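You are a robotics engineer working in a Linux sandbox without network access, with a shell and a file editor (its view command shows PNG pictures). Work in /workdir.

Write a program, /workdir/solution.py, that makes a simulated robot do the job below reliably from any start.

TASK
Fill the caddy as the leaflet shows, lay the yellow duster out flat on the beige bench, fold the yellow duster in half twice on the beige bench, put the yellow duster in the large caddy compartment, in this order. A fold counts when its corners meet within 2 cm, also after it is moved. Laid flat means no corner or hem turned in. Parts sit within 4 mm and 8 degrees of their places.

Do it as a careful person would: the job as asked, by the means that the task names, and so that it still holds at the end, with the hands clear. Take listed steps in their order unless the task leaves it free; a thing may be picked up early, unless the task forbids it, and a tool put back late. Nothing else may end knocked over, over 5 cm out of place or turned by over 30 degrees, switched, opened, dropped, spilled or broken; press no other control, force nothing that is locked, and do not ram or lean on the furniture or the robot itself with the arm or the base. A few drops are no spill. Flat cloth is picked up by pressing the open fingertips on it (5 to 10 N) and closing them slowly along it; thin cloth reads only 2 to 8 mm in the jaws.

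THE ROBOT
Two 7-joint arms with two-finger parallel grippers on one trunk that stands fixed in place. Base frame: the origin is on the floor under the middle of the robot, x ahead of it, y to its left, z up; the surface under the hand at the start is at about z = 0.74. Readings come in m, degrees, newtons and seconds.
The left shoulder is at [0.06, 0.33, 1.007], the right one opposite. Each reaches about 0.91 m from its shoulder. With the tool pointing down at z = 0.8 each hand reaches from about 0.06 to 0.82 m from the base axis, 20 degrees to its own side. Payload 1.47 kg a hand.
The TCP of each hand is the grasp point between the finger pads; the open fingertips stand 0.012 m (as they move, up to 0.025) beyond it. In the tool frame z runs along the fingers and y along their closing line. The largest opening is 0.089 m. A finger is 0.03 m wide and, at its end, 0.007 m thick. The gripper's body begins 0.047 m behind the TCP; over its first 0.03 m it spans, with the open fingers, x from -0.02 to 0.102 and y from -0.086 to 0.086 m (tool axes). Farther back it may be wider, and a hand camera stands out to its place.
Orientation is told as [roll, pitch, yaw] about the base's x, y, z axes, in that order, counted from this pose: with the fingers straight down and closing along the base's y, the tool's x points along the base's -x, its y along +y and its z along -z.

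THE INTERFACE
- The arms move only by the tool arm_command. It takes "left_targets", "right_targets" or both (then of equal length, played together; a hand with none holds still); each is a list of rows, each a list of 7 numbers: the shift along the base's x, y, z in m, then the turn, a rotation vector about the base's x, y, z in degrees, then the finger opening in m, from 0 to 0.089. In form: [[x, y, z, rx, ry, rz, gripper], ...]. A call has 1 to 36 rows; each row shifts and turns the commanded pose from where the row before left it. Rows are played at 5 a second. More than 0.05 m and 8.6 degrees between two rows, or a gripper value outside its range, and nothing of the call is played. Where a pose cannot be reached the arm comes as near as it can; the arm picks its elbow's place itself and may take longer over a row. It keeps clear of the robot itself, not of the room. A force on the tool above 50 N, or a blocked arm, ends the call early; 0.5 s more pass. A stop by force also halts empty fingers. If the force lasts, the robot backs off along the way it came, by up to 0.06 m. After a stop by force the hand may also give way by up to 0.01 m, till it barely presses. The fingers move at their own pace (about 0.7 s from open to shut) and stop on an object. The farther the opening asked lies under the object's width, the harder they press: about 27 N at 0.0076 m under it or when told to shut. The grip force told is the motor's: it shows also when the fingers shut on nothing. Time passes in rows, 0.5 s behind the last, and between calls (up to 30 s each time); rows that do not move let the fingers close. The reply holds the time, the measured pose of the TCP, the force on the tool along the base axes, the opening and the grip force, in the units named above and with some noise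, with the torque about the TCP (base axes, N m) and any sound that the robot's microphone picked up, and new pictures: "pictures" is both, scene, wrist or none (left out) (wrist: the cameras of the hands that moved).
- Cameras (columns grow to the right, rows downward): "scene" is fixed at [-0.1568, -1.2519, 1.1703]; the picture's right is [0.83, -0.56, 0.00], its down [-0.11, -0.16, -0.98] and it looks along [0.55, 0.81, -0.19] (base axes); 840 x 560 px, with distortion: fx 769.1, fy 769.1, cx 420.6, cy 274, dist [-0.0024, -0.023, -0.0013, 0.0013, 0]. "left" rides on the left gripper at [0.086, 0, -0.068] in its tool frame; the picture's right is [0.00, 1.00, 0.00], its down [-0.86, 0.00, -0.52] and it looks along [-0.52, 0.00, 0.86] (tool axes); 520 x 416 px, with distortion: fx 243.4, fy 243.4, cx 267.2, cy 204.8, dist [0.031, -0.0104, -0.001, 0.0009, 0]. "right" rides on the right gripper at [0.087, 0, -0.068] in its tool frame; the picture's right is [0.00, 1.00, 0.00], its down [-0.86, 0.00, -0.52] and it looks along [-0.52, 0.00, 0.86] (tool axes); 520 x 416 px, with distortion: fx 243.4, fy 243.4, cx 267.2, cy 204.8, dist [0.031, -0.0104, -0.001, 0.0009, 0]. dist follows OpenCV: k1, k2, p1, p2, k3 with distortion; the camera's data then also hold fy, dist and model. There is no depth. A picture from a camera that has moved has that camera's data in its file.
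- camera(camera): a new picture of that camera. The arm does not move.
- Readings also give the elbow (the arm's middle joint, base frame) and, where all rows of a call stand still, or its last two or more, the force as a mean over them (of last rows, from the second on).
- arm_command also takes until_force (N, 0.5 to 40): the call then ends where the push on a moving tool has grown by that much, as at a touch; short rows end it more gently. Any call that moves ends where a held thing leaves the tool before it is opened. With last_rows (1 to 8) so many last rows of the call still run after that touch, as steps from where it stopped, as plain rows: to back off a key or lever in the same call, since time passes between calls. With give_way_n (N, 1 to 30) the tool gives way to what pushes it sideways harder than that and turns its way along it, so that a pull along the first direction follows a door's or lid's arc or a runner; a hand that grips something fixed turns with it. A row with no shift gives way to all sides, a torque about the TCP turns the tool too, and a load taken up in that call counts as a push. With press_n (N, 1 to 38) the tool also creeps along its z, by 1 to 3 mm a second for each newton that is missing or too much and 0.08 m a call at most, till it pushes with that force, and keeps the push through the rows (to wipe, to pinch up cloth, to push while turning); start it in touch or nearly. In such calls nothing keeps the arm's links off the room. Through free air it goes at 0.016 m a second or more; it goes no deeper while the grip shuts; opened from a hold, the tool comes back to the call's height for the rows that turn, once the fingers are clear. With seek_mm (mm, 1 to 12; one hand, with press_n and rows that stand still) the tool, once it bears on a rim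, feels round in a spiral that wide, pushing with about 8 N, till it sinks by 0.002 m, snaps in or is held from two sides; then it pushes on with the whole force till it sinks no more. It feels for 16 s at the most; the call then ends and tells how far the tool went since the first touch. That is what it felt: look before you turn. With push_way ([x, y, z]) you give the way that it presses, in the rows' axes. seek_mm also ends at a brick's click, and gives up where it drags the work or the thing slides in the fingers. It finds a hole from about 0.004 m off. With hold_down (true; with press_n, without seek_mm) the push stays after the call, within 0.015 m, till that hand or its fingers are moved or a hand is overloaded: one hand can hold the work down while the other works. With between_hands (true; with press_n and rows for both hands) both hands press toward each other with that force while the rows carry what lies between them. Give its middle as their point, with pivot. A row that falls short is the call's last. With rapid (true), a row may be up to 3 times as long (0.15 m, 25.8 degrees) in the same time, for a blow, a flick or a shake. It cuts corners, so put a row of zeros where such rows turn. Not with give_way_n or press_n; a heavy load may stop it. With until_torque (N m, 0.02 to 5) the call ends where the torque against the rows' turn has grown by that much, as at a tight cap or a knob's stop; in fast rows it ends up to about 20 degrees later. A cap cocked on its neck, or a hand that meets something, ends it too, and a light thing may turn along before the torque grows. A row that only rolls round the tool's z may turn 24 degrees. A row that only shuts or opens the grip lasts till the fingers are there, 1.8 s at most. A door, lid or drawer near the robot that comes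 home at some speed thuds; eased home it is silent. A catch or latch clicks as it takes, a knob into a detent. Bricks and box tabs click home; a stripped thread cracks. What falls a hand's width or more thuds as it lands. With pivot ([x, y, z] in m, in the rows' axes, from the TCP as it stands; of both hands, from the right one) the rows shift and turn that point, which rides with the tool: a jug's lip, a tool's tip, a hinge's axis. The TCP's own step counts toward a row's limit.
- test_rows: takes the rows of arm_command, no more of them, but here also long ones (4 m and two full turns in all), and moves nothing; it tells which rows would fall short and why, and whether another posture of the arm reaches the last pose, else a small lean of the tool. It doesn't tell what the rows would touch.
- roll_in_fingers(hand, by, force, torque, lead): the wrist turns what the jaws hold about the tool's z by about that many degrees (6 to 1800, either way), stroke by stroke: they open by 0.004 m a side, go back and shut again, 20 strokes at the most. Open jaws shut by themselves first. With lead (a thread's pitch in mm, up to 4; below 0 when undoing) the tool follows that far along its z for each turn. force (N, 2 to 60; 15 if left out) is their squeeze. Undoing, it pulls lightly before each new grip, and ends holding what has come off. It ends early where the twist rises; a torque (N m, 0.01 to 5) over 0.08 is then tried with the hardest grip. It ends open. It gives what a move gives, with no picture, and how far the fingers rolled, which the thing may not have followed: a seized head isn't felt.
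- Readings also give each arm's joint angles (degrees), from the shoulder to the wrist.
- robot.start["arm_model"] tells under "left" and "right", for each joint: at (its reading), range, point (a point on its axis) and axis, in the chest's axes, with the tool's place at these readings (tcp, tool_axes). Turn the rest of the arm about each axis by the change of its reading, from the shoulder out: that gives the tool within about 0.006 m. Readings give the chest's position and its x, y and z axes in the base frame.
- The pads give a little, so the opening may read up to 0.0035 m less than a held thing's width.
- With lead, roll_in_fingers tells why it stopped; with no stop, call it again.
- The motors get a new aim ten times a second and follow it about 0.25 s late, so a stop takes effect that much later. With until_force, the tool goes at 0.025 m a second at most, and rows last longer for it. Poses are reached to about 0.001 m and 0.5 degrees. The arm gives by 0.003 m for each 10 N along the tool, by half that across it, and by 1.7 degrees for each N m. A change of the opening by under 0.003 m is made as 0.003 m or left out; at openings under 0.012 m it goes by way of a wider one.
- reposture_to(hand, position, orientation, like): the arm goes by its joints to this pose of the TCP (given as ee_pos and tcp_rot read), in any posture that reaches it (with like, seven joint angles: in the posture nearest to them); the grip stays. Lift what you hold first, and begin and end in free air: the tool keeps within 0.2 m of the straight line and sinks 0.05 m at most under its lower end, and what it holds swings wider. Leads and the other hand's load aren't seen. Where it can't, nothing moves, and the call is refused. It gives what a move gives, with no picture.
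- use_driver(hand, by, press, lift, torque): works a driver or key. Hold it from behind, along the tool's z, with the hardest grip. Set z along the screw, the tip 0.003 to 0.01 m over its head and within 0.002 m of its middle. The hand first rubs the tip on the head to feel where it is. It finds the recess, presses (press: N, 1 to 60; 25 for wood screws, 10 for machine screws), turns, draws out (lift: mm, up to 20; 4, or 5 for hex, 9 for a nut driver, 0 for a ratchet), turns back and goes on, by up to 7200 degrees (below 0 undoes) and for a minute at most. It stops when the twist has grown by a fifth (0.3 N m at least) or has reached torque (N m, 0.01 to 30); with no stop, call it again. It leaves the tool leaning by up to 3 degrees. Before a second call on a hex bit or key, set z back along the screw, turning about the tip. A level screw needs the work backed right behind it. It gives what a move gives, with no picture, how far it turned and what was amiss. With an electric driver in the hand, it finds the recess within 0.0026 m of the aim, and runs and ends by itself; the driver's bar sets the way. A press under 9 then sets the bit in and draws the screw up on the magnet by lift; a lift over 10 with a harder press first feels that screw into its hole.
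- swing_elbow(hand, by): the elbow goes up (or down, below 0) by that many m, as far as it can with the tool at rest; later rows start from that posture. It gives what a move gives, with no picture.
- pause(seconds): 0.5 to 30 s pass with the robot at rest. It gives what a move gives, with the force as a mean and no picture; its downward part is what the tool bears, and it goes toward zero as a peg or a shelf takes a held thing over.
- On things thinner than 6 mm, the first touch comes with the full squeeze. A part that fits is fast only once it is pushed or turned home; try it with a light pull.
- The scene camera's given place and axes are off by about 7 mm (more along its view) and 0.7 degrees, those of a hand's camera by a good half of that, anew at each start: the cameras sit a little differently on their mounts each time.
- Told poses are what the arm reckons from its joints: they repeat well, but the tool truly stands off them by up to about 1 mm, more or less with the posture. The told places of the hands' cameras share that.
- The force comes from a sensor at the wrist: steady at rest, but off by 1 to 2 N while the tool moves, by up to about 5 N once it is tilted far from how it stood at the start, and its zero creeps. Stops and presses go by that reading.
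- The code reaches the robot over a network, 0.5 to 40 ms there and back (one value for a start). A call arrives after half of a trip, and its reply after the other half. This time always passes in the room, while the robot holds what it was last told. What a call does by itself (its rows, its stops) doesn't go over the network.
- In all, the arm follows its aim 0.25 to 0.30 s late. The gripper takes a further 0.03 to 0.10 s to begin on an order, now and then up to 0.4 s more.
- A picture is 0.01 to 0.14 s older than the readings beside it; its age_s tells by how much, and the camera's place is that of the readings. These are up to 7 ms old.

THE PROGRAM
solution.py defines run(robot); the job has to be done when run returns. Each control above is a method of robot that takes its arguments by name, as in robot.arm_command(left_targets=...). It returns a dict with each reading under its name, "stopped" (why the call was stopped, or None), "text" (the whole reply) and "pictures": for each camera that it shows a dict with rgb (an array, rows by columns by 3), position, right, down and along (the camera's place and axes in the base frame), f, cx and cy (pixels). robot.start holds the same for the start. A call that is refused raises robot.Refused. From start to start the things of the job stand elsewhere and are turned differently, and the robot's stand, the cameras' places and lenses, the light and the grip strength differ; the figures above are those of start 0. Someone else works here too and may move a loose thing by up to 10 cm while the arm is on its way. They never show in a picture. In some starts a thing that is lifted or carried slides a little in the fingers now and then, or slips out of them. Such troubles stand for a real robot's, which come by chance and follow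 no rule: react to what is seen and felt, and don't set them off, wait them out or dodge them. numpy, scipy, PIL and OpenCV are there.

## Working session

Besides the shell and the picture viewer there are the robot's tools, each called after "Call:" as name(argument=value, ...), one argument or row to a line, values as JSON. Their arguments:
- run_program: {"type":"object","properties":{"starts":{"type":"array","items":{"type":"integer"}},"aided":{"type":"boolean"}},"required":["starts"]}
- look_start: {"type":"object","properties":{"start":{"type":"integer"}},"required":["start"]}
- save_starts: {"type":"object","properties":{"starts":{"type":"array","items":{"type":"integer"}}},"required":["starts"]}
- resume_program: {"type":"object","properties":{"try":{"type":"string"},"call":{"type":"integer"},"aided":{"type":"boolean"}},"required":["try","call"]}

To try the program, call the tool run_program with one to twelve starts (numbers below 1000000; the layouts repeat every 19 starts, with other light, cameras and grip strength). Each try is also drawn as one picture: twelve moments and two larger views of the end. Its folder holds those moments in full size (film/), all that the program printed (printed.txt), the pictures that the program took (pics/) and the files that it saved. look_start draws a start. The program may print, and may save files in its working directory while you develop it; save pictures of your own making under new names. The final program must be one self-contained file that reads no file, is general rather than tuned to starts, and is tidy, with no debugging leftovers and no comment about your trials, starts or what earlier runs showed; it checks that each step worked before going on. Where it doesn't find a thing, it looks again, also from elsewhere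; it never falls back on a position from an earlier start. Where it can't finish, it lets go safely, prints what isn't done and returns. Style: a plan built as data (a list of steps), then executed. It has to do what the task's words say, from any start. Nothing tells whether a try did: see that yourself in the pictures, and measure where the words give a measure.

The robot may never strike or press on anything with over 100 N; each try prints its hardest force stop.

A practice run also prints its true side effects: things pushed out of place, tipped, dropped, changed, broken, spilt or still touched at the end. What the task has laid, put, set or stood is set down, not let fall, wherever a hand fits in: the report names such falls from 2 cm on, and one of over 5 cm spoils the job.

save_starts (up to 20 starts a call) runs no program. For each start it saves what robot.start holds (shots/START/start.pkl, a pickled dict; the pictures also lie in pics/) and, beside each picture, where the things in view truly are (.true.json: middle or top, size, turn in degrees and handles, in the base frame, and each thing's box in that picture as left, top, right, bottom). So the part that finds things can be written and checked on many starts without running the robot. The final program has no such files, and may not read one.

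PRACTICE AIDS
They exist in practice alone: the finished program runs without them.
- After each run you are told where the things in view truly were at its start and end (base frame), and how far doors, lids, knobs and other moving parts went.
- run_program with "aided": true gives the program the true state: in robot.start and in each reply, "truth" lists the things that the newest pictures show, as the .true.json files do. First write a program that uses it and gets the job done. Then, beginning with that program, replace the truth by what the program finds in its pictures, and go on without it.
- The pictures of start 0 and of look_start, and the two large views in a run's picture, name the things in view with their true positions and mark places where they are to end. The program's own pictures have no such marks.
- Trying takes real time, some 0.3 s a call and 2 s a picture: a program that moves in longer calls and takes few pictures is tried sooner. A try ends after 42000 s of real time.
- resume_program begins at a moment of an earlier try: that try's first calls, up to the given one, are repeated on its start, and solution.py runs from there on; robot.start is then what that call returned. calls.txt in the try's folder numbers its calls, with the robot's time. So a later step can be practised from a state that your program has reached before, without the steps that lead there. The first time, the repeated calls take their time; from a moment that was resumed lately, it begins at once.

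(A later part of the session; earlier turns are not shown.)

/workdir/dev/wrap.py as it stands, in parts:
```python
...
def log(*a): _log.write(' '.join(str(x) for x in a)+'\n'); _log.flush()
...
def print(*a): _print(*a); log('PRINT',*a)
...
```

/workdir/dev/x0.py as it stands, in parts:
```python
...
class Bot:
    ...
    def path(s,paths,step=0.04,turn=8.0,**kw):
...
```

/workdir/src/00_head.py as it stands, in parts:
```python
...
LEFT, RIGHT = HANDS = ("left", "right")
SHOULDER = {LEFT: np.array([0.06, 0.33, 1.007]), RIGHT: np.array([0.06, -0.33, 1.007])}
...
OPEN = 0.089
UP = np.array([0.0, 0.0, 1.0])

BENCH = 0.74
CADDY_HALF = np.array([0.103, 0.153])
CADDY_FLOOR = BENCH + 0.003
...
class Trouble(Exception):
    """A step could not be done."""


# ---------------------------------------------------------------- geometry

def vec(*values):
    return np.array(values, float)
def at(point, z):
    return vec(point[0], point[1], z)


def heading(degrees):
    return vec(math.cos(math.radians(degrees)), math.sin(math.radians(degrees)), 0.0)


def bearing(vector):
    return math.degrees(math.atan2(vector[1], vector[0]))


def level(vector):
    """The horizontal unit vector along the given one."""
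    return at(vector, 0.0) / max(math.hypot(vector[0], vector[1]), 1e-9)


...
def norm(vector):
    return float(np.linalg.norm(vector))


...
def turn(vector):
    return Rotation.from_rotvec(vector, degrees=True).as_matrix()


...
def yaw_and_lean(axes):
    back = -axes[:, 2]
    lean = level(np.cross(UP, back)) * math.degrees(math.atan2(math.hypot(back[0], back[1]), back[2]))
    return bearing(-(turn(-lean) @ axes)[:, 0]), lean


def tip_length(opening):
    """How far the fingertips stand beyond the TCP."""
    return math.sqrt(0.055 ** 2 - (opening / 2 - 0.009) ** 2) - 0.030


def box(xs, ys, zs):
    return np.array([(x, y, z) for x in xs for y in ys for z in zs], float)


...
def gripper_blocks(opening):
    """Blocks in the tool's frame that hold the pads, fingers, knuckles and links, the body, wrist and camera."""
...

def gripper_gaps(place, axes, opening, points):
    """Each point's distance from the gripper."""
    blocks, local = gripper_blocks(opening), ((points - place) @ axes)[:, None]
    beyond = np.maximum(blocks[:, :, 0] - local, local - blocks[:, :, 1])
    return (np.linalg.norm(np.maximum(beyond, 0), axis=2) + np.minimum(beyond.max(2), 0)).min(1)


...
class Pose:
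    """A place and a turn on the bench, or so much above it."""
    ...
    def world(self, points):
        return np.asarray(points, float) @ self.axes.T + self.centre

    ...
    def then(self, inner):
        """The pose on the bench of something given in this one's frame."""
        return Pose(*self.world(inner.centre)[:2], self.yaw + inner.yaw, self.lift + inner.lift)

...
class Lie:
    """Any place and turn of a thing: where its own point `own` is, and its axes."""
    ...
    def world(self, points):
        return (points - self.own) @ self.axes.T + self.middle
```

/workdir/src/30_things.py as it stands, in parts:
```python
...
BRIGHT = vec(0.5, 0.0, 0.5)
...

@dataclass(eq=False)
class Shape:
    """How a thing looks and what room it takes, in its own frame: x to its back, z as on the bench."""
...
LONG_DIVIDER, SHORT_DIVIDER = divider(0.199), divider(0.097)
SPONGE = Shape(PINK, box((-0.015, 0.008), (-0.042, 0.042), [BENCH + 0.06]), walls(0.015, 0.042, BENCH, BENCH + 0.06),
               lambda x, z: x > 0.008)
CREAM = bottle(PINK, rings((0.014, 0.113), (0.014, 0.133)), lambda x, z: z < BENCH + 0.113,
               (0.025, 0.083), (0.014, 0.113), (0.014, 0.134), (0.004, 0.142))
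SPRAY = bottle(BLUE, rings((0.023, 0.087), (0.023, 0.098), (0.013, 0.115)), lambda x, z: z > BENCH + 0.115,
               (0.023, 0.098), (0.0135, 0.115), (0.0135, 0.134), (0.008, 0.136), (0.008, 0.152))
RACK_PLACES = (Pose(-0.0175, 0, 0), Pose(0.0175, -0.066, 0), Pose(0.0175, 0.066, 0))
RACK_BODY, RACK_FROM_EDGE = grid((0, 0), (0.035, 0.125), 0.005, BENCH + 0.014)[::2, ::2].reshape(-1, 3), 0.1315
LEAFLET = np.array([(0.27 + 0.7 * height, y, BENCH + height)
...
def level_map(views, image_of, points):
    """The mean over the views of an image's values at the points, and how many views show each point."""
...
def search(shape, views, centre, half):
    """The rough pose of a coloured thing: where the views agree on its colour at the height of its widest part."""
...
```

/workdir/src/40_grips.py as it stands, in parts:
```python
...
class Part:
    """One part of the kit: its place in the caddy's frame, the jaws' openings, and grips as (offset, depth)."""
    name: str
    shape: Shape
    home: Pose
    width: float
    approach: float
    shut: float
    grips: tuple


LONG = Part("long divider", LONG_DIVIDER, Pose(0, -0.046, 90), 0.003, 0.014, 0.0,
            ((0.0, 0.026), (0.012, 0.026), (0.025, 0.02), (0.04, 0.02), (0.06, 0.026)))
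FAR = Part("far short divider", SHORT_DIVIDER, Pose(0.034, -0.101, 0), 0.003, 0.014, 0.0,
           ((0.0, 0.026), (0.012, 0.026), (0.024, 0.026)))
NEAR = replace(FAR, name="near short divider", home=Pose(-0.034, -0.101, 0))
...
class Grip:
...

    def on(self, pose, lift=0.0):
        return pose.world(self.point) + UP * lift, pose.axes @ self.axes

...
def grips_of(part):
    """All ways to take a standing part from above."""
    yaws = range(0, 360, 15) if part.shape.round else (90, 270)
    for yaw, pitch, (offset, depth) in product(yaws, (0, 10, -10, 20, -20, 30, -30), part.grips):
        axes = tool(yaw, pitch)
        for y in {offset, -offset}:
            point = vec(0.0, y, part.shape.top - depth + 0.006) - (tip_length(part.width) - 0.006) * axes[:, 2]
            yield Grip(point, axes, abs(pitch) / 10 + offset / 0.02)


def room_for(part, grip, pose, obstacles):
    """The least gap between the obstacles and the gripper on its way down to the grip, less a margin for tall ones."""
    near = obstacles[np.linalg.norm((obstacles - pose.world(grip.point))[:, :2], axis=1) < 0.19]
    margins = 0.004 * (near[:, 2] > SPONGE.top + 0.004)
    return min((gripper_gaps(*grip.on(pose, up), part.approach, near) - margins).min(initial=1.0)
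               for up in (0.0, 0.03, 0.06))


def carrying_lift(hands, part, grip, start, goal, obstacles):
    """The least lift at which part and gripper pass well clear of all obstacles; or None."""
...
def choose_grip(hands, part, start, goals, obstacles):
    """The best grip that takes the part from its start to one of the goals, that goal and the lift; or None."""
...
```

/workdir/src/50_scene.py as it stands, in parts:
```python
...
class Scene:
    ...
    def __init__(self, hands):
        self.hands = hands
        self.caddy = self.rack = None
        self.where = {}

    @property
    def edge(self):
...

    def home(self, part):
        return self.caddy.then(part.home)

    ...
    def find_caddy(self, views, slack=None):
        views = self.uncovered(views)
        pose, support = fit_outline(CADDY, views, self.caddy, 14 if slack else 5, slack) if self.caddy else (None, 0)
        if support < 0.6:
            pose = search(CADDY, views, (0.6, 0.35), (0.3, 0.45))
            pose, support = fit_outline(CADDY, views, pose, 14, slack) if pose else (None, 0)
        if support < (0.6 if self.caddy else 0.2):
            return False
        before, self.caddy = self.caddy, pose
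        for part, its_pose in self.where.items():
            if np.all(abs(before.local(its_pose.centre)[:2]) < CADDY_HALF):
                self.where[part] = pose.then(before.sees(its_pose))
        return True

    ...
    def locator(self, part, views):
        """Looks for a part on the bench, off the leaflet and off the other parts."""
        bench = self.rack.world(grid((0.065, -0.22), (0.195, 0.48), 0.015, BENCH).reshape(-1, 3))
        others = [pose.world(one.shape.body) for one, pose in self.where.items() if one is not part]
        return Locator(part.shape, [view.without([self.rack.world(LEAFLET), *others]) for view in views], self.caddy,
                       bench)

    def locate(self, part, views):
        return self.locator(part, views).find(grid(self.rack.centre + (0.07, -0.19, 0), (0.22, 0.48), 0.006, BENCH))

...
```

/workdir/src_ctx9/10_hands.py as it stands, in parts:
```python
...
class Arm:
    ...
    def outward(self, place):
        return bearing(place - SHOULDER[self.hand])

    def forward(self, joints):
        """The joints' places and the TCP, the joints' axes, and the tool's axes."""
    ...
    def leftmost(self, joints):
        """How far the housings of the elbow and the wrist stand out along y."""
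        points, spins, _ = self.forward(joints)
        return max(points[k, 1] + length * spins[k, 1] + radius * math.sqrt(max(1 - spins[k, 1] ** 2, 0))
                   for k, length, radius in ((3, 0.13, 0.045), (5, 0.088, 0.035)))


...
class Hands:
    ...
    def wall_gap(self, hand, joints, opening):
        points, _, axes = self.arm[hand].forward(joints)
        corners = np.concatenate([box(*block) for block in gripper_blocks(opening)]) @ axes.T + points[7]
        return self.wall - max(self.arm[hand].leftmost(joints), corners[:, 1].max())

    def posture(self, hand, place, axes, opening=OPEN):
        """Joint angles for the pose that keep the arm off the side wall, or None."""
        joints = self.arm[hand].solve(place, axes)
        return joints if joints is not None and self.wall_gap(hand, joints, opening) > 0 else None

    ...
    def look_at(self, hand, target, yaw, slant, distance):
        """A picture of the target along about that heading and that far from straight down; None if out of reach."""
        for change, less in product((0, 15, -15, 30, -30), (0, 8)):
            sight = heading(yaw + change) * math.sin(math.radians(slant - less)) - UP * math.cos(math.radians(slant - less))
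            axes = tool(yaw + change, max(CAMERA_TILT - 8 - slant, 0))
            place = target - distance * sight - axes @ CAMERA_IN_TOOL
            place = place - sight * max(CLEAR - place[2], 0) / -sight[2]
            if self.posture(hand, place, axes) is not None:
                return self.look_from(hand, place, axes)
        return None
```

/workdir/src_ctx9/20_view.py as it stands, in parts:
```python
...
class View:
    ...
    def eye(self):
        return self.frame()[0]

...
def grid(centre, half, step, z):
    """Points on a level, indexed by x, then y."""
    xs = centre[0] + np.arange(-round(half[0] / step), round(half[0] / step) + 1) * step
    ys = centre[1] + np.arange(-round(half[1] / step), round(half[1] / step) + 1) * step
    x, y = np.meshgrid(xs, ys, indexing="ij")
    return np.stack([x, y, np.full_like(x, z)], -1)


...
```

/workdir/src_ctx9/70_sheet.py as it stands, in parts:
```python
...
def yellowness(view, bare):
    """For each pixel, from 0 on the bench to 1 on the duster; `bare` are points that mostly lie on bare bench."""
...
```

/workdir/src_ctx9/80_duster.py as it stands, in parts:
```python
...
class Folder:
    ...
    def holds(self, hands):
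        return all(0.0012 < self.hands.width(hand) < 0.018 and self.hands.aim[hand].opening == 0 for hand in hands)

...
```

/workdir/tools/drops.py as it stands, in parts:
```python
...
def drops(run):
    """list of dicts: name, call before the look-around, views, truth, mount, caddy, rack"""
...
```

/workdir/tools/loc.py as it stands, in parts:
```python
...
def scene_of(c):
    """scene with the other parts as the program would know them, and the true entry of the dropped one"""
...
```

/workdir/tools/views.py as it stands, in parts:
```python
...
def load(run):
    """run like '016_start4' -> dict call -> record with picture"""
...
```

View /workdir/viz/m.png

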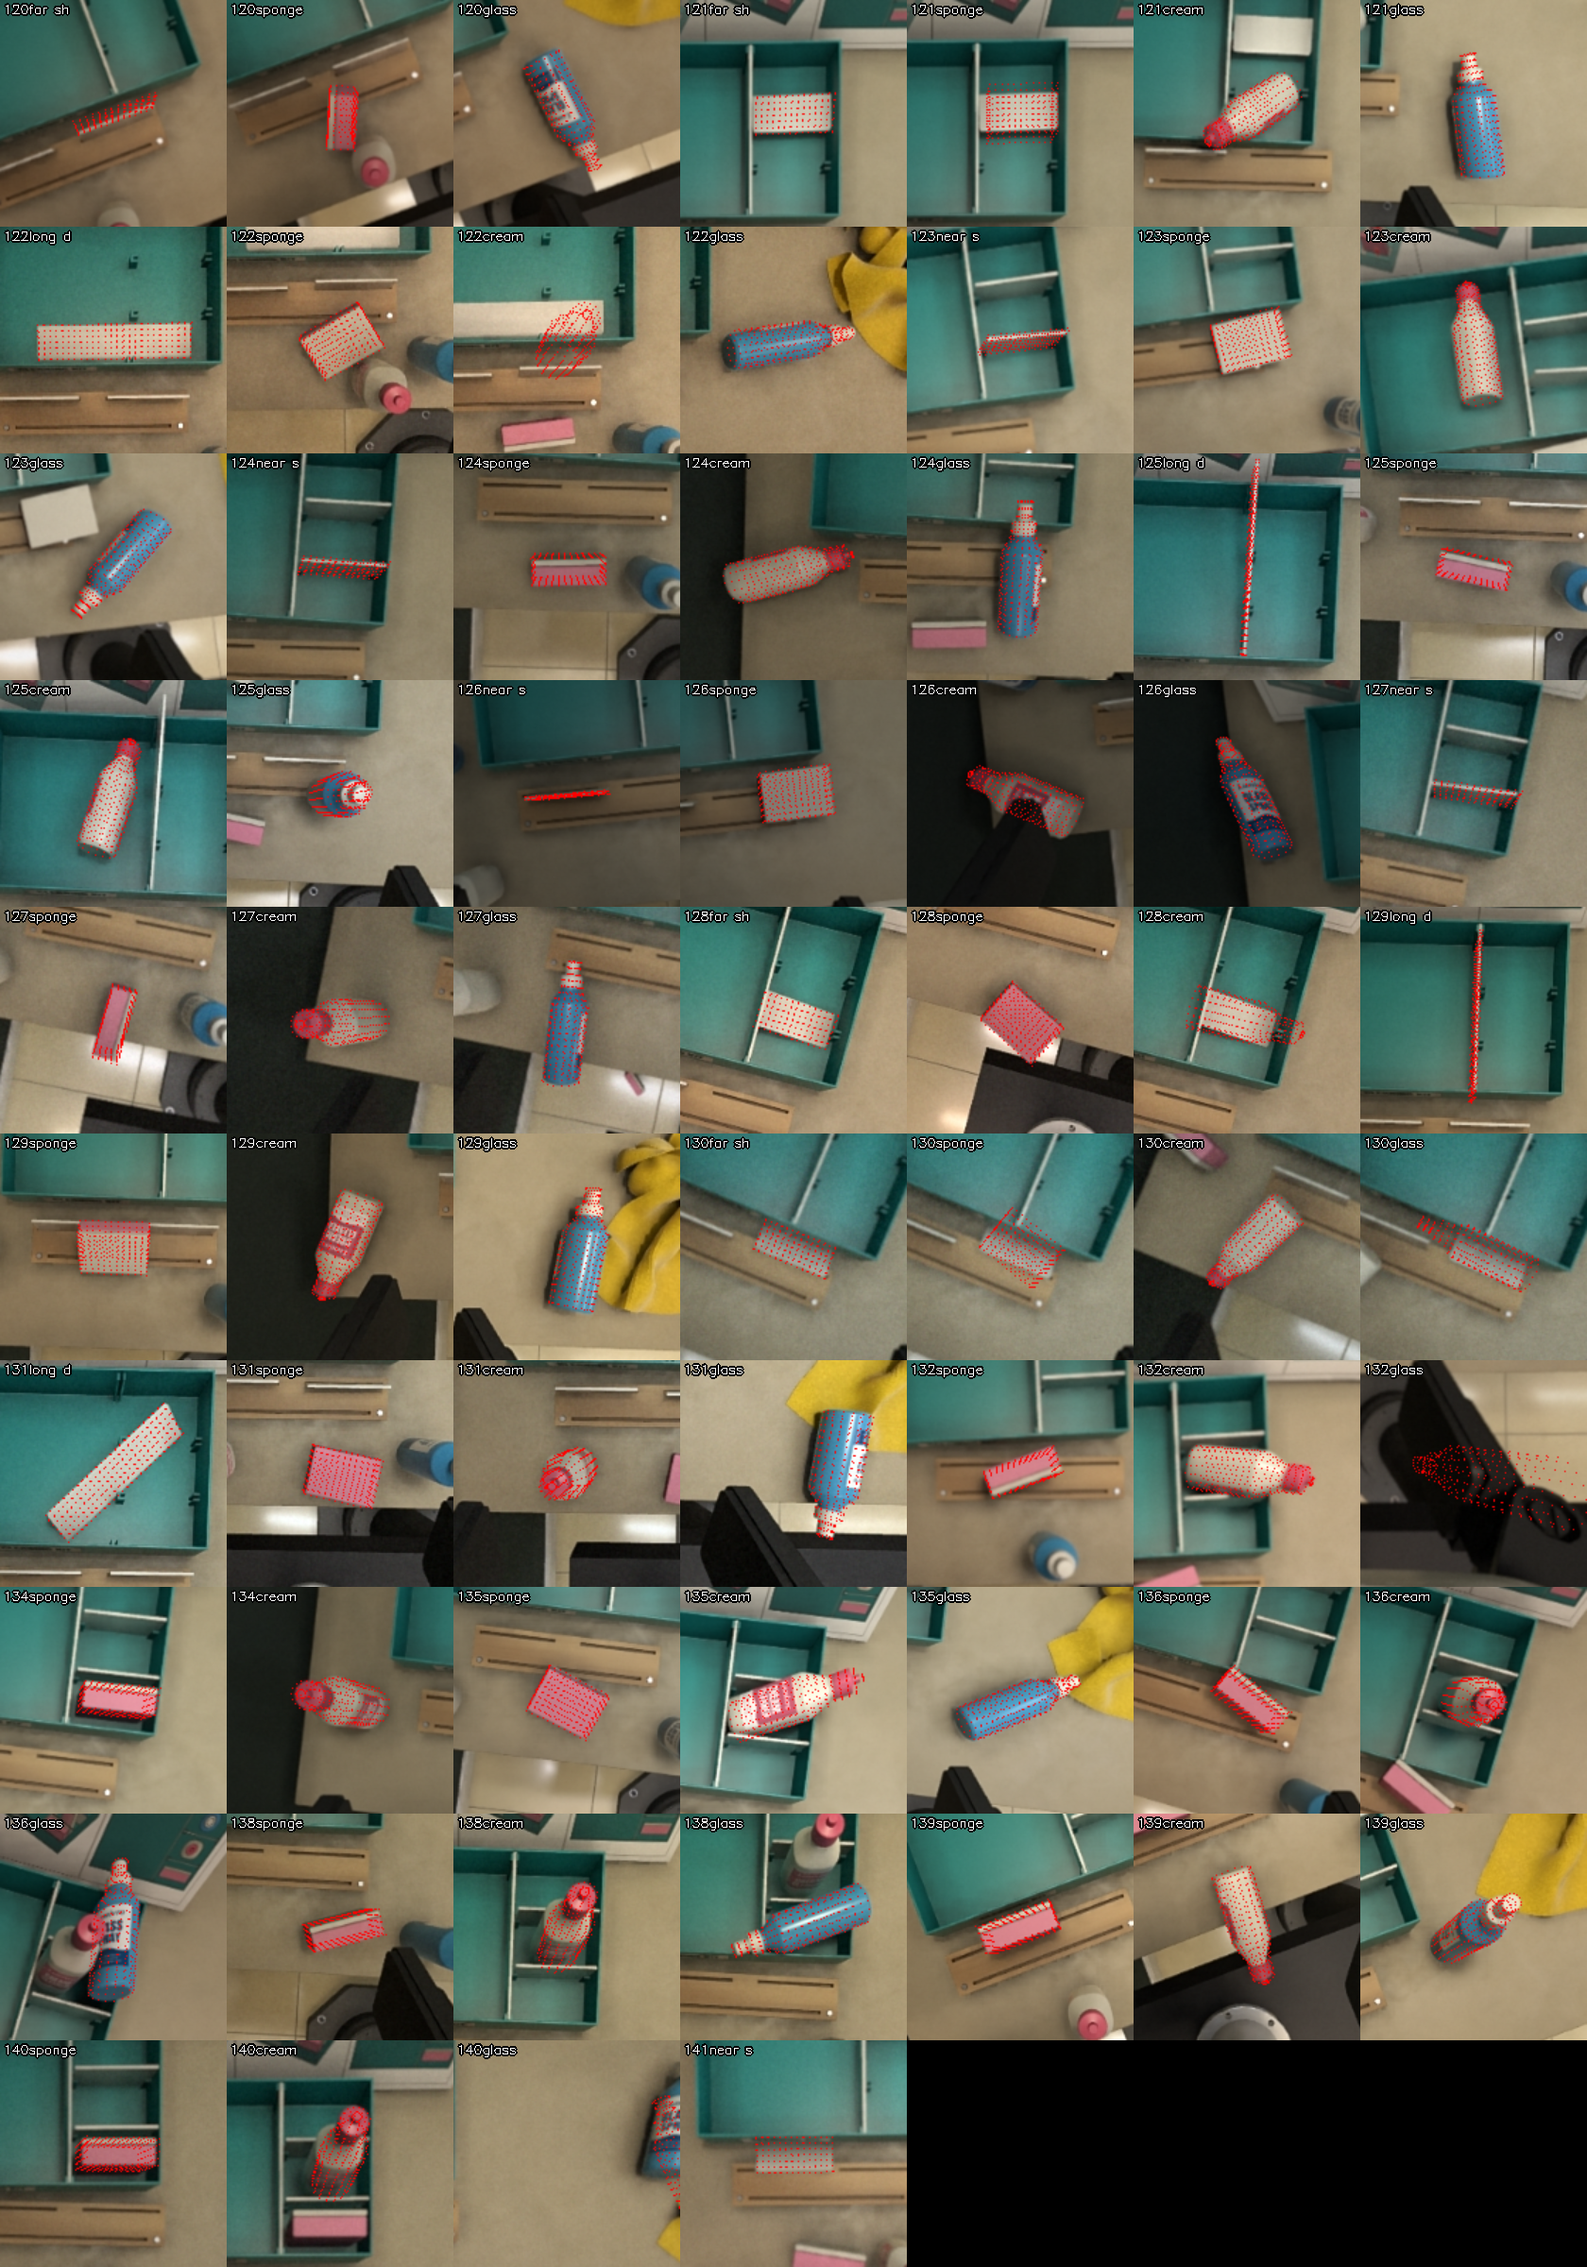

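```bash
cd /workdir && python - <<'E'
import glob,re,collections
H=collections.Counter()
for f in sorted(glob.glob('runs/0[56]*/log.txt')):
    cnt=collections.Counter()
    for l in open(f):
        m=re.match(r'DOWN ([a-z ]*divider)',l)
        if m: cnt[m[1]]+=1
    for k,v in cnt.items(): H[(k[:4],v)]+=1
print(sorted(H.items()))
E
grep -h "INHAND sponge gripped\|INHAND cream cleaner gripped\|INHAND glass spray gripped" runs/062_*/log.txt | head -9; grep -h "^SITS" runs/062_*/log.txt | awk 'NR%3==0' | head -24; grep -n "park\|look_at\|come_down_to\|scene\.\(obstacles\|where\|caddy\|edge\|rack\|find\)" src/80_duster.py
```

```text
[(('far ', 1), 30), (('far ', 21), 1), (('long', 1), 28), (('long', 2), 5), (('long', 4), 2), (('near', 1), 23), (('near', 2), 1), (('near', 21), 1)]
INHAND sponge gripped [-0.9 -0.5  0.2] yaw 0 tilt 0 w 0.0173 10.4 
INHAND cream cleaner gripped [ 1.1 -0.  -0.7] yaw 0 tilt 0 w 0.0269 26.0 
INHAND glass spray gripped [ 1.2 -0.  -1. ] yaw 4 tilt 0 w 0.0257 26.0 
INHAND sponge gripped [-2.3  0.3  0.9] yaw 0 tilt 0 w 0.0176 11.8 
INHAND cream cleaner gripped [3.2 0.1 0.6] yaw -2 tilt 0 w 0.0268 24.8 
INHAND glass spray gripped [ 1.6 -0.2 -0.9] yaw -6 tilt 0 w 0.026 24.8 
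INHAND sponge gripped [-1.1  0.7  0.7] yaw 0 tilt 0 w 0.0171 9.9 
INHAND cream cleaner gripped [ 2.5 -0.2  0.5] yaw -1 tilt 0 w 0.0267 27.8 
INHAND glass spray gripped [1.  0.2 0.2] yaw 1 tilt 0 w 0.0255 27.3 
SITS near short divider True True (0.5,-0.1,-0.11) true (-0.8,0.6,0.00)
SITS glass spray True True (2.3,3.7,3.31) true (-0.5,2.1,2.00)
SITS near short divider True True (-0.1,-0.1,179.61) true (0.8,-0.6,-180.00)
SITS glass spray True True (1.6,1.3,-3.55) true (1.0,0.5,-6.00)
SITS near short divider True True (-0.1,-0.2,179.96) true (0.2,-0.4,-180.00)
SITS glass spray True True (1.6,2.8,2.70) true (0.5,2.1,1.00)
SITS near short divider True True (0.3,0.9,-179.93) true (0.0,0.0,-180.00)
SITS glass spray True True (0.5,-1.9,2.66) true (1.2,-1.7,1.00)
SITS near short divider True True (-0.2,0.3,-179.96) true (0.2,0.6,-180.00)
SITS glass spray True True (0.8,-0.1,9.99) true (-0.5,0.1,9.00)
SITS near short divider True True (-1.6,0.0,-0.08) true (0.0,1.0,0.00)
SITS glass spray True True (-1.7,-2.6,0.99) true (-1.8,-2.7,-2.00)
SITS near short divider True True (0.6,0.3,-179.94) true (0.0,0.0,-180.00)
SITS glass spray True True (2.9,-3.5,-1.02) true (2.2,-3.7,-3.00)
SITS near short divider True True (0.6,0.3,0.51) true (0.0,1.0,1.00)
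SITS glass spray True True (0.2,2.3,2.44) true (-0.8,2.3,1.00)
SITS near short divider True True (0.2,-0.5,0.42) true (0.0,0.0,1.00)
SITS glass spray True True (1.5,4.4,2.82) true (0.2,3.3,0.00)
SITS near short divider True True (0.2,0.2,-0.07) true (1.0,0.0,0.00)
SITS glass spray True True (2.5,-0.9,-0.44) true (3.2,-0.7,-3.00)
SITS near short divider True True (-0.2,0.4,0.06) true (0.0,-0.0,0.00)
SITS glass spray True True (0.5,0.8,-0.98) true (0.2,0.3,-2.00)
71:        hands.park(RIGHT)
72:        places = [spot, spot - vec(0, 0.25, 0), at(self.scene.caddy.then(COMPARTMENT).centre, BENCH), spot]
113:        paths, obstacles = {hand: [] for hand in stages[0]}, self.scene.obstacles()
128:        edge = self.scene.edge - next(iter(end.values())).point[0]
170:                hands.park(hand)
187:                self.hands.park(RIGHT if hand == LEFT else LEFT)
210:        obstacles, yaws = self.scene.obstacles(), {LEFT: -90, RIGHT: 90}
212:            spot = vec(max(self.scene.edge + 0.19, 0.5) + back, -aside, BENCH)
273:            middle = vec(self.scene.edge + 0.245 + ahead, y, BENCH)
350:            log('SIDE',side,round(span,4),round(self.scene.edge-side.x,4))  #DEV
353:            elif abs(self.scene.edge - side.x - OVERHANG) < 0.004 and abs(side.yaw) < 3 and abs(side.y - y) < 0.02:
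356:            if self.slide(side.then(middle), Pose(self.scene.edge - OVERHANG, y, 0).then(middle)):
364:        obstacles = cKDTree(self.scene.obstacles()[:, :2])
366:            side = Pose(self.scene.edge - OVERHANG, y, 0)
382:            way, held, over = heading(180), side.then(OFF_MIDDLE), self.scene.edge - side.x
412:        side, hang = self.scene.caddy.then(COMPARTMENT).then(Pose(-length / 2, OFF_MIDDLE.y, 0)), length - over
433:        scene.find_caddy([hands.look(LEFT)])
434:        log('CADDY',scene.caddy,tpose('caddy'),hands.width(LEFT))  #DEV
444:        self.centre = at(scene.caddy.then(COMPARTMENT).centre, BENCH)
446:        scene.find_caddy(views)
448:        peek(hands,'stowed'); log('STOWED',round(sheet.area/0.09,3),round(sheet.stray,4),np.round(sheet.sides*1000),'ruf',round(sheet.ruffled()*1e6),np.round(scene.caddy.then(COMPARTMENT).local(sheet.corners)[:,:2]*1000).tolist(),tcloth())  #DEV
449:        if sheet.area < 0.004 or np.abs(scene.caddy.then(COMPARTMENT).local(sheet.corners)[:, :2]).max() > 0.105:
```

```bash
cd /workdir && python - <<'E'
p='src/00_head.py'; s=open(p).read()
s=s.replace('''    """A step could not be done."""
''','''    """A step could not be done."""


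class Lost(Trouble):
    """A part is not where it was thought to be, in the hand or on the bench."""
''')
s=s.replace('''def gripper_gaps(place, axes, opening, points):
    """Each point's distance from the gripper."""
    blocks, local = gripper_blocks(opening), ((points - place) @ axes)[:, None]
''','''def gripper_corners(place, axes, opening):
    return np.concatenate([box(*block) for block in gripper_blocks(opening)]) @ axes.T + place


def gripper_gaps(place, axes, opening, points, first_block=0):
    """Each point's distance from the gripper."""
    blocks, local = gripper_blocks(opening)[first_block:], ((points - place) @ axes)[:, None]
''')
s=s.replace("UP = np.array([0.0, 0.0, 1.0])","AHEAD, _, UP = np.eye(3)")
open(p,'w').write(s)

p='src/10_hands.py'; s=open(p).read()
s=s.replace('''        corners = np.concatenate([box(*block) for block in gripper_blocks(opening)]) @ axes.T + points[7]
        return self.wall - max(self.arm[hand].leftmost(joints), corners[:, 1].max())''','''        return self.wall - max(self.arm[hand].leftmost(joints), gripper_corners(points[7], axes, opening)[:, 1].max())''')
s=s.replace('''        for change, less in product((0, 15, -15, 30, -30), (0, 8)):
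            sight = heading(yaw + change) * math.sin(math.radians(slant - less)) - UP * math.cos(math.radians(slant - less))
''','''        for change, its_slant in product((0, 15, -15, 30, -30), np.radians((slant, slant - 8))):
            sight = heading(yaw + change) * math.sin(its_slant) - UP * math.cos(its_slant)
''')
open(p,'w').write(s)

p='src/40_grips.py'; s=open(p).read()
a=s.index('@dataclass(eq=False)\nclass Part'); b=s.index('    def on(self')
s=s[:a]+'''@dataclass(frozen=True)
class Jaws:
    """The width that is gripped, the opening to come to it with, and the opening that holds it."""
    width: float
    approach: float
    shut: float


@dataclass(eq=False)
class Part:
    """One part of the kit: its place in the caddy's frame, and its grips from above as (offset, depth)."""
    name: str
    shape: Shape
    home: Pose
    jaws: Jaws
    grips: tuple


FACES, EDGES, NECK = Jaws(0.003, 0.014, 0.0), Jaws(0.044, 0.056, 0.0), Jaws(0.028, 0.05, 0.0)
LONG = Part("long divider", LONG_DIVIDER, Pose(0, -0.046, 90), FACES,
            ((0.0, 0.026), (0.012, 0.026), (0.025, 0.02), (0.04, 0.02), (0.06, 0.026)))
FAR = Part("far short divider", SHORT_DIVIDER, Pose(0.034, -0.101, 0), FACES,
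           ((0.0, 0.026), (0.012, 0.026), (0.024, 0.026)))
NEAR = replace(FAR, name="near short divider", home=Pose(-0.034, -0.101, 0))
PAD = Part("sponge", SPONGE, Pose(-0.0678, -0.1003, 0, 0.003), Jaws(0.03, 0.046, 0.014),
           ((0.0, 0.024), (0.012, 0.024), (0.024, 0.024)))
CLEANER = Part("cream cleaner", CREAM, Pose(0, -0.1003, 0, 0.003), NECK, ((0.0, 0.028),))
SPRAYER = Part("glass spray", SPRAY, Pose(0.0678, -0.1003, 0, 0.003), NECK, ((0.0, 0.035),))
DIVIDERS, LOOSE = (LONG, FAR, NEAR), (PAD, CLEANER, SPRAYER)


@dataclass
class Grip:
    """The tool's pose in the frame of the part that it holds."""
    point: np.ndarray
    axes: np.ndarray
    jaws: Jaws
    cost: float = 0.0

'''+s[b:]
s=s.replace("(tip_length(part.width) - 0.006) * axes[:, 2]\n            yield Grip(point, axes, abs","(tip_length(part.jaws.width) - 0.006) * axes[:, 2]\n            yield Grip(point, axes, part.jaws, abs")
s=s.replace("def room_for(part, grip, pose","def room_for(grip, pose").replace("room_for(part, grip,","room_for(grip,")
s=s.replace("part.approach","grip.jaws.approach").replace("part.width","grip.jaws.width")
open(p,'w').write(s)
E
cat > src/45_rescue.py <<'E'


# ---------------------------------------------------------------- planning how to stand a fallen part up

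def holds_of(shape):
    """Where a shape can be held: closing line, jaws, point between the pads, the tips' reaches past it, and a cost."""
    if shape.round:
        body = Jaws(0.049, 0.068, 0.0)
        return [(heading(roll), jaws, UP * (BENCH + height), (0.012, 0.005), cost) for roll in range(0, 180, 15)
                for jaws, height, cost in ((body, 0.06, 0), (body, 0.075, 0.3), (body, 0.035, 1), (NECK, 0.128, 2))]
    if shape is SPONGE:
        return [(closing, jaws, shape.middle + (0, y, 0), (0.012, 0.005, -0.002), abs(y) / 0.03)
                for closing, jaws in ((AHEAD, PAD.jaws), (UP, Jaws(0.06, 0.078, 0.042))) for y in (0, -0.02, 0.02)]
    offsets = [y for y in (0, -0.025, 0.025, -0.05, 0.05, -0.075, 0.075) if abs(y) < shape.body[:, 1].max() - 0.015]
    return [(closing, jaws, shape.middle + (0, y, 0), reaches, cost + abs(y) / 0.04) for y in offsets
            for closing, jaws, reaches, cost in ((AHEAD, replace(FACES, approach=0.024), (0.004, -0.006), 0),
                                                 (UP, EDGES, (-0.001,), 3))]


def free_length(shape, grip):
    """How far a divider that is held by its edges stands out on the side away from the camera."""
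    return shape.body[:, 1].max() + grip.point[1] * grip.axes[1, 0]


def grips_on(shape, lie):
    """All ways to take a shape as it lies with the tool no more than about half-way from upright to level."""
    for (closing, jaws, point, reaches, cost), side in product(holds_of(shape), (1, -1)):
        square = AHEAD if closing[2] else UP
        for ahead in turn(np.outer(np.arange(0, 360, 180 if jaws is EDGES else 15), closing)) @ square:
            downward = -lie.axes[2] @ ahead
            for rank, reach in enumerate(reaches if downward > 0.6 else ()):
                axes = np.column_stack([np.cross(side * closing, ahead), side * closing, ahead])
                grip = Grip(point + (reach - tip_length(jaws.width)) * ahead, axes, jaws,
                            cost + 0.5 * rank + 2 * (1 - downward) + 3 * abs(lie.axes[2] @ closing))
                if jaws is not EDGES or free_length(shape, grip) > 0.068:
                    yield grip


def stances(shape):
    """The ways in which a shape rests on the bench, as its axes, in groups from standing to lying."""
    if shape.round:
        return [[np.eye(3)], [turn(AHEAD * 90) @ turn(UP * roll) for roll in range(0, 360, 15)]]
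    upright, on_end = (list(turn(np.outer(angles, AHEAD))) for angles in ((0, 180), (90, 270)))
    flat = [turn((0, angle, 0)) for angle in (90, 270)]
    return [upright, on_end, flat] if shape is SPONGE else [upright, flat]


def resting(shape, axes, spot):
    """The shape with those axes, at rest on a level spot."""
    return Lie(spot - UP * ((shape.body - shape.middle) @ axes[2]).min(), axes, shape.middle)


def stance_of(shape, lie, slack):
    """The number of the stance within so many degrees of which the shape lies, and its axes set level; or None."""
    for number, group in enumerate(stances(shape)):
        up = level(lie.axes[2]) if shape.round and number else max((axes[2] for axes in group), key=lie.axes[2].dot)
        if up @ lie.axes[2] > math.cos(math.radians(slack)):
            return number, lie.axes @ turn(np.degrees(np.cross(lie.axes[2], up)))
    return None, lie.axes


def standing(shape, lie):
    """The pose of a shape that stands upright, or upside down if that is the same."""
    return Pose(*lie.middle[:2], bearing(lie.axes[:, 0]), lie.middle[2] - shape.middle[2])


class Rescue:
    """Plans the moves by which a part gets to stand on a free spot."""

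    def __init__(self, hands, scene, part):
        self.hands, self.scene, self.part, self.shape = hands, scene, part, part.shape
        self.firm = scene.obstacles(part)
        self.obstacles = np.concatenate([self.firm, scene.cloth])
        self.tree = cKDTree(self.obstacles)
        self.spots = scene.free_spots(self.obstacles)
        self.patience = 0

    def room(self, grip, lie, obstacles):
        """The least gap round the gripper on its way to the grip, along its own axis; 0 if the arm cannot do it."""
        (place, axes), opening = grip.on(lie), grip.jaws.approach
        heights = np.minimum(*(gripper_corners(place, axes, one)[:, 2] for one in (opening, grip.jaws.width))) - BENCH
        if heights[:16].min() < 0.001 or heights[16:].min() < 0.006:
            return 0.0
        near = obstacles[np.linalg.norm(obstacles - place, axis=1) < 0.3]
        before = place - 0.05 * axes[:, 2]
        room = gripper_gaps(place, axes, opening, lie.world(self.shape.body), 4).min()
        for passed in (place, (place + before) / 2, before, before + UP * 0.04, before + UP * 0.08):
            room = min(room, gripper_gaps(passed, axes, opening, near).min(initial=1.0))
            if room <= 0:
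                return 0.0
        for passed in (place, before):
            joints = self.hands.posture(LEFT, passed, axes, opening)
            if joints is None or self.tree.query(self.hands.arm[LEFT].forward(joints)[0][5])[0] < 0.11:
                return 0.0
        return room

    def picks(self, lie, goal, obstacles):
        """The best grips that take the part as it lies and could also rest it in one of the goal's stances."""
        options = []
        for grip in grips_on(self.shape, lie):
            base = min(goal, key=lambda axes: 2 * abs(axes[2] @ grip.axes[:, 1]) + axes[2] @ grip.axes[:, 2])
            _, slant, upward = base[2] @ grip.axes
            if grip.jaws is EDGES and goal[0][2, 2]:
                options.append((grip.cost, grip, None))
            elif abs(slant) < 0.15 and upward < -0.6:
                options.append((grip.cost + 2 * (1 + upward), grip, base))
        found = []
        for cost, grip, base in sorted(options, key=lambda option: option[0]):
            room = self.room(grip, lie, obstacles)
            if room > 0.001:
                found.append((cost + max(0.01 - room, 0) / 0.004, grip, base))
            if len(found) == 24:
                break
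        return [option[1:] for option in sorted(found, key=lambda option: option[0])]

    def rests(self, grip, base):
        """Yields the lies on free spots in which the part can be left with that grip and stance."""
        for spot, wrist in product(self.spots, (180, 150, 210, 120, 240, 90, 270, 60, 300, 30, 330)):
            yaw = self.hands.arm[LEFT].outward(spot) + wrist - yaw_and_lean(base @ grip.axes)[0]
            lie = resting(self.shape, turn(UP * yaw) @ base, spot)
            body = lie.world(self.shape.body)
            if (self.scene.edge_gap(body).min() > 0.015 and self.tree.query(body)[0].min() > 0.015
                    and self.room(grip, lie, self.obstacles) > 0.005):
                yield lie

    def leads_on(self, lie, stance):
        """Whether the part can be taken further from that lie."""
        self.patience -= 1
        if stance:
            return self.next_move(lie, stance - 1, self.obstacles) is not None
        start, home = standing(self.shape, lie), self.scene.home(self.part)
        return choose_grip(self.hands, self.part, start, self.part.turned_to(home), self.firm) is not None

    def next_move(self, lie, stance, obstacles):
        """A grip, a lie in that stance and the lift to get there; a grip by the edges comes without these."""
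        for grip, base in self.picks(lie, stances(self.shape)[stance], obstacles):
            if base is None:
                return grip, None, 0.0
            for goal in self.rests(grip, base):
                lift = carrying_lift(self.hands, self.part, grip, lie, goal, self.firm)
                if lift and self.patience > 0 and self.leads_on(goal, stance):
                    return grip, goal, lift
                if self.patience <= 0:
                    return None
        return None

    def first_move(self, lie):
        """The move that brings the part nearest to standing, if need be from close by the duster; or None."""
        for obstacles, stance in product((self.obstacles, self.firm), range(len(stances(self.shape)))):
            self.patience = 30
            move = self.next_move(lie, stance, obstacles)
            if move:
                return move
        return None
E
python - <<'E'
p='/workdir/src/40_grips.py'; s=open(p).read()
s=s.replace('''    grips: tuple

''','''    grips: tuple

    def turned_to(self, pose):
        """The poses that are as good as the given one."""
        return [pose, pose.then(Pose(0, 0, 180))] if self.shape.colour is BRIGHT else [pose]

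''',1)
open(p,'w').write(s)
p='/workdir/src/50_scene.py'; s=open(p).read()
s=s.replace('''        self.where = {}
''','''        self.where = {}
        self.cloth = np.zeros((0, 3))
''')
s=s.replace('''    def home(self, part):''','''    def edge_gap(self, points):
        """How far the points lie within the bench's near edge and left end."""
        return np.minimum(points[:, 0] - self.edge, self.rack.y + RACK_FROM_END - points[:, 1])

    def bench(self, step):
        """Points on the bench between its near edge and the leaflet."""
        return self.rack.world(grid((0.065, RACK_FROM_END - 0.48), (0.195, 0.48), step, BENCH))

    def in_caddy(self, point):
        return np.all(abs(self.caddy.local(point)[:2]) < CADDY_HALF)

    def ground(self, point):
        """The point on the bench or on the caddy's floor under the given one."""
        return at(point, CADDY_FLOOR if self.in_caddy(point) else BENCH)

    def free_spots(self, obstacles):
        """The roomiest places on the bench and in the caddy that are well within reach, each apart from the others."""
        spots, chosen = self.bench(0.01).reshape(-1, 3), []
        room = np.minimum(cKDTree(obstacles[:, :2]).query(spots[:, :2])[0], self.edge_gap(spots) + 0.01)
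        reach = np.linalg.norm((spots - SHOULDER[LEFT])[:, :2], axis=1)
        merit = np.minimum(room, 0.09) - 0.2 * np.maximum(abs(reach - 0.45) - 0.1, 0) - 0.02 * reach
        merit[(room < 0.04) | (self.caddy.local(spots)[:, 1] < 0) & [self.in_caddy(spot) for spot in spots]] = -1
        while len(chosen) < 6 and merit.max() > -1:
            chosen.append(self.ground(spots[merit.argmax()]))
            merit[np.linalg.norm(spots - chosen[-1], axis=1) < 0.07] = -1
        return chosen

    def note_cloth(self, views):
        """Notes where the duster may be: all of the bench that looks yellow or is not seen."""
        points = self.bench(0.012).reshape(-1, 3)
        yellow, count = level_map(views, lambda view: yellowness(view, points), points)
        points = points[((yellow > 0.45) | (count == 0)) & (self.rack.local(points)[:, 1] < -0.17)]
        self.cloth = np.concatenate([points + UP * height for height in (0.005, 0.02, 0.035)])

    def home(self, part):''')
s=s.replace("        bench = self.rack.world(grid((0.065, -0.22), (0.195, 0.48), 0.015, BENCH).reshape(-1, 3))\n","")
s=s.replace("self.caddy,\n                       bench)","self.caddy,\n                       self.bench(0.015).reshape(-1, 3))")
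s=s.replace("grid(self.rack.centre + (0.07, -0.19, 0), (0.22, 0.48), 0.006, BENCH)","self.bench(0.006)")
open(p,'w').write(s)
p='/workdir/src/30_things.py'; s=open(p).read()
s=s.replace("RACK_BODY, RACK_FROM_EDGE = grid((0, 0), (0.035, 0.125), 0.005, BENCH + 0.014)[::2, ::2].reshape(-1, 3), 0.1315","RACK_BODY = grid((0, 0), (0.035, 0.125), 0.005, BENCH + 0.014)[::2, ::2].reshape(-1, 3)\nRACK_FROM_EDGE, RACK_FROM_END = 0.1315, 0.265")
open(p,'w').write(s)
E
cat > tools/resc.py <<'E'
"""resc.py regex_of_runs regex_of_parts : the rescue planner on the drop data"""
__name__='x'
exec(open('/workdir/tools/loc.py').read())
def desc(S,lie): p=S.caddy.local(lie.middle)*1000; return f"({p[0]:.0f},{p[1]:.0f},{p[2]-740:.0f}) t{math.degrees(math.acos(np.clip(lie.axes[2,2],-1,1))):.0f}"
for run in sorted(os.listdir('/workdir/runs')):
    if re.search(sys.argv[1],run) and run[:3] in('064','065'):
        for c in drops(run):
            if not re.search(sys.argv[2],c['name']): continue
            S,part,t,others=scene_of(c); views=[mk(r,c['mount']) for r in c['recs']]
            if t['centre'][2]<0.7 or (t['tilt']<3 and part in LOOSE): continue
            f=f"/tmp/lie_{run}_{c['call']}.pkl"
            if not os.path.exists(f): l=S.locate(part,views)[0]; pickle.dump((l.middle,l.axes),open(f,'wb'))
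            lie=Lie(*pickle.load(open(f,'rb')),part.shape.middle)
            if norm(lie.middle-t['centre'])>0.02: continue
            lie.middle=np.array(t['centre']); lie.axes=stance_of(part.shape,lie,12 if abs(t['tilt']-90)<2 else 3)[1]
            S.note_cloth(views); t0=time.time(); out=[]; R=Rescue(S.hands,S,part); head=desc(S,lie)
            for _ in range(4):
                m=R.first_move(lie)
                if not m: out.append('STUCK'); break
                g,goal,lift=m
                if goal is None: out.append(f'edges {free_length(part.shape,g):.3f}'); break
                out.append(f"w{g.jaws.width*1000:.0f} {norm(yaw_and_lean(g.on(lie)[1])[1]):.0f}/{norm(yaw_and_lean(g.on(goal)[1])[1]):.0f} ->{desc(S,goal)} L{lift}"); lie=goal
                if stance_of(part.shape,lie,3)[0]==0: break
            print(run[-3:],c['name'][:6],head,'|',' | '.join(out),f'{time.time()-t0:.0f}s',flush=True)
E
(timeout 550 python tools/resc.py '064_start12[0-5]|065_start13[0-6]' . > /tmp/a.txt 2>&1 &) ; timeout 550 python tools/resc.py '064_start1(2[6-9]|3)|065_start1(3[7-9]|4)' . > /tmp/b.txt 2>&1; sleep 20; cat /tmp/a.txt /tmp/b.txt
```

```text
120 sponge (-185,22,56) t98 | w30 37/45 ->(-11,48,33) t180 L0.15 1s
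120 glass  (-214,-196,23) t91 | w49 47/45 ->(-198,-194,76) t0 L0.09 0s
121 far sh (37,-100,25) t79 | edges 0.073 0s
121 glass  (-165,-263,23) t90 | w49 45/45 ->(-187,-264,76) t0 L0.09 0s
122 long d (-65,-28,5) t82 | STUCK 0s
122 sponge (-206,-47,25) t97 | STUCK 0s
122 glass  (-113,-260,23) t96 | w49 52/45 ->(-204,-215,76) t0 L0.09 1s
123 near s (-35,-98,37) t170 | w3 10/0 ->(-4,48,25) t180 L0.09 0s
123 sponge (-140,-86,29) t94 | STUCK 1s
123 cream  (29,9,30) t94 | w49 6/0 ->(-4,48,28) t90 L0.09 | w49 45/45 ->(-4,48,74) t0 L0.09 3s
123 glass  (-211,-153,23) t90 | w49 2/0 ->(-199,-199,23) t90 L0.09 | w28 47/45 ->(-199,-199,76) t0 L0.09 2s
124 near s (-34,-100,26) t176 | w3 4/0 ->(-188,-239,22) t180 L0.09 1s
124 cream  (-149,179,25) t94 | w49 50/45 ->(-188,-239,71) t0 L0.09 1s
124 glass  (-156,-98,45) t72 | w49 27/45 ->(-188,-239,76) t0 L0.09 1s
125 long d (4,-46,49) t167 | w3 13/0 ->(-204,-215,22) t180 L0.175 1s
125 cream  (19,4,29) t100 | w49 11/0 ->(-204,-215,25) t90 L0.12 | w49 47/45 ->(-204,-215,71) t0 L0.12 2s
132 cream  (-17,-125,63) t56 | w49 11/45 ->(-205,-246,71) t0 L0.12 1s
135 sponge (-216,-9,23) t79 | w60 11/0 ->(-205,-264,15) t90 L0.175 | w60 45/45 ->(-205,-264,42) t90 L0.15 | w30 45/45 ->(-205,-264,30) t0 L0.09 2s
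135 cream  (9,-119,56) t60 | w28 15/45 ->(-205,-264,71) t0 L0.09 2s
135 glass  (-161,-268,23) t103 | w49 13/0 ->(-204,-214,23) t90 L0.09 | w49 45/45 ->(-204,-214,76) t0 L0.09 2s
136 cream  (-21,-98,78) t21 | w49 24/45 ->(-50,-244,71) t0 L0.09 2s
136 glass  (52,-120,69) t96 | w28 10/15 ->(-50,-244,23) t90 L0.12 | w49 45/45 ->(-50,-244,76) t0 L0.09 4s
126 near s (-143,54,31) t173 | w3 7/0 ->(-206,-304,22) t180 L0.09 0s
126 sponge (-149,-118,29) t85 | STUCK 0s
126 glass  (17,243,23) t98 | STUCK 3s
127 near s (-34,-98,37) t11 | w3 11/0 ->(-174,-224,22) t0 L0.09 1s
127 glass  (-244,80,23) t89 | w49 1/0 ->(-174,-224,23) t90 L0.09 | w28 47/45 ->(-174,-224,76) t0 L0.09 2s
128 far sh (-26,-95,17) t102 | edges 0.073 0s
128 sponge (-288,-32,15) t93 | w60 16/15 ->(-4,-245,15) t90 L0.09 | w60 45/45 ->(-4,-245,42) t90 L0.09 | w30 45/45 ->(-4,-245,30) t0 L0.09 2s
129 long d (-0,-46,26) t176 | w3 4/0 ->(-204,-244,22) t180 L0.175 1s
129 sponge (-163,13,43) t133 | STUCK 1s
129 glass  (-172,-326,23) t90 | w49 10/0 ->(-204,-214,23) t90 L0.09 | w28 47/45 ->(-204,-214,76) t0 L0.09 1s
130 far sh (-123,-62,12) t76 | STUCK 0s
130 cream  (-235,110,26) t103 | w49 16/0 ->(-114,-245,25) t90 L0.09 | w49 47/45 ->(-114,-245,71) t0 L0.09 2s
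131 long d (-5,-45,17) t75 | edges 0.100 0s
131 sponge (-246,-89,15) t91 | w60 30/30 ->(-72,-247,15) t90 L0.175 | w60 45/45 ->(-72,-247,42) t90 L0.09 | w30 45/45 ->(-72,-247,30) t180 L0.09 2s
138 glass  (-71,-83,65) t96 | w49 51/45 ->(-198,-242,76) t0 L0.09 1s
139 cream  (-300,-11,25) t94 | w49 26/30 ->(-10,58,28) t90 L0.09 | w49 45/45 ->(-10,58,74) t0 L0.09 4s
141 near s (-123,41,11) t87 | STUCK 0s
```

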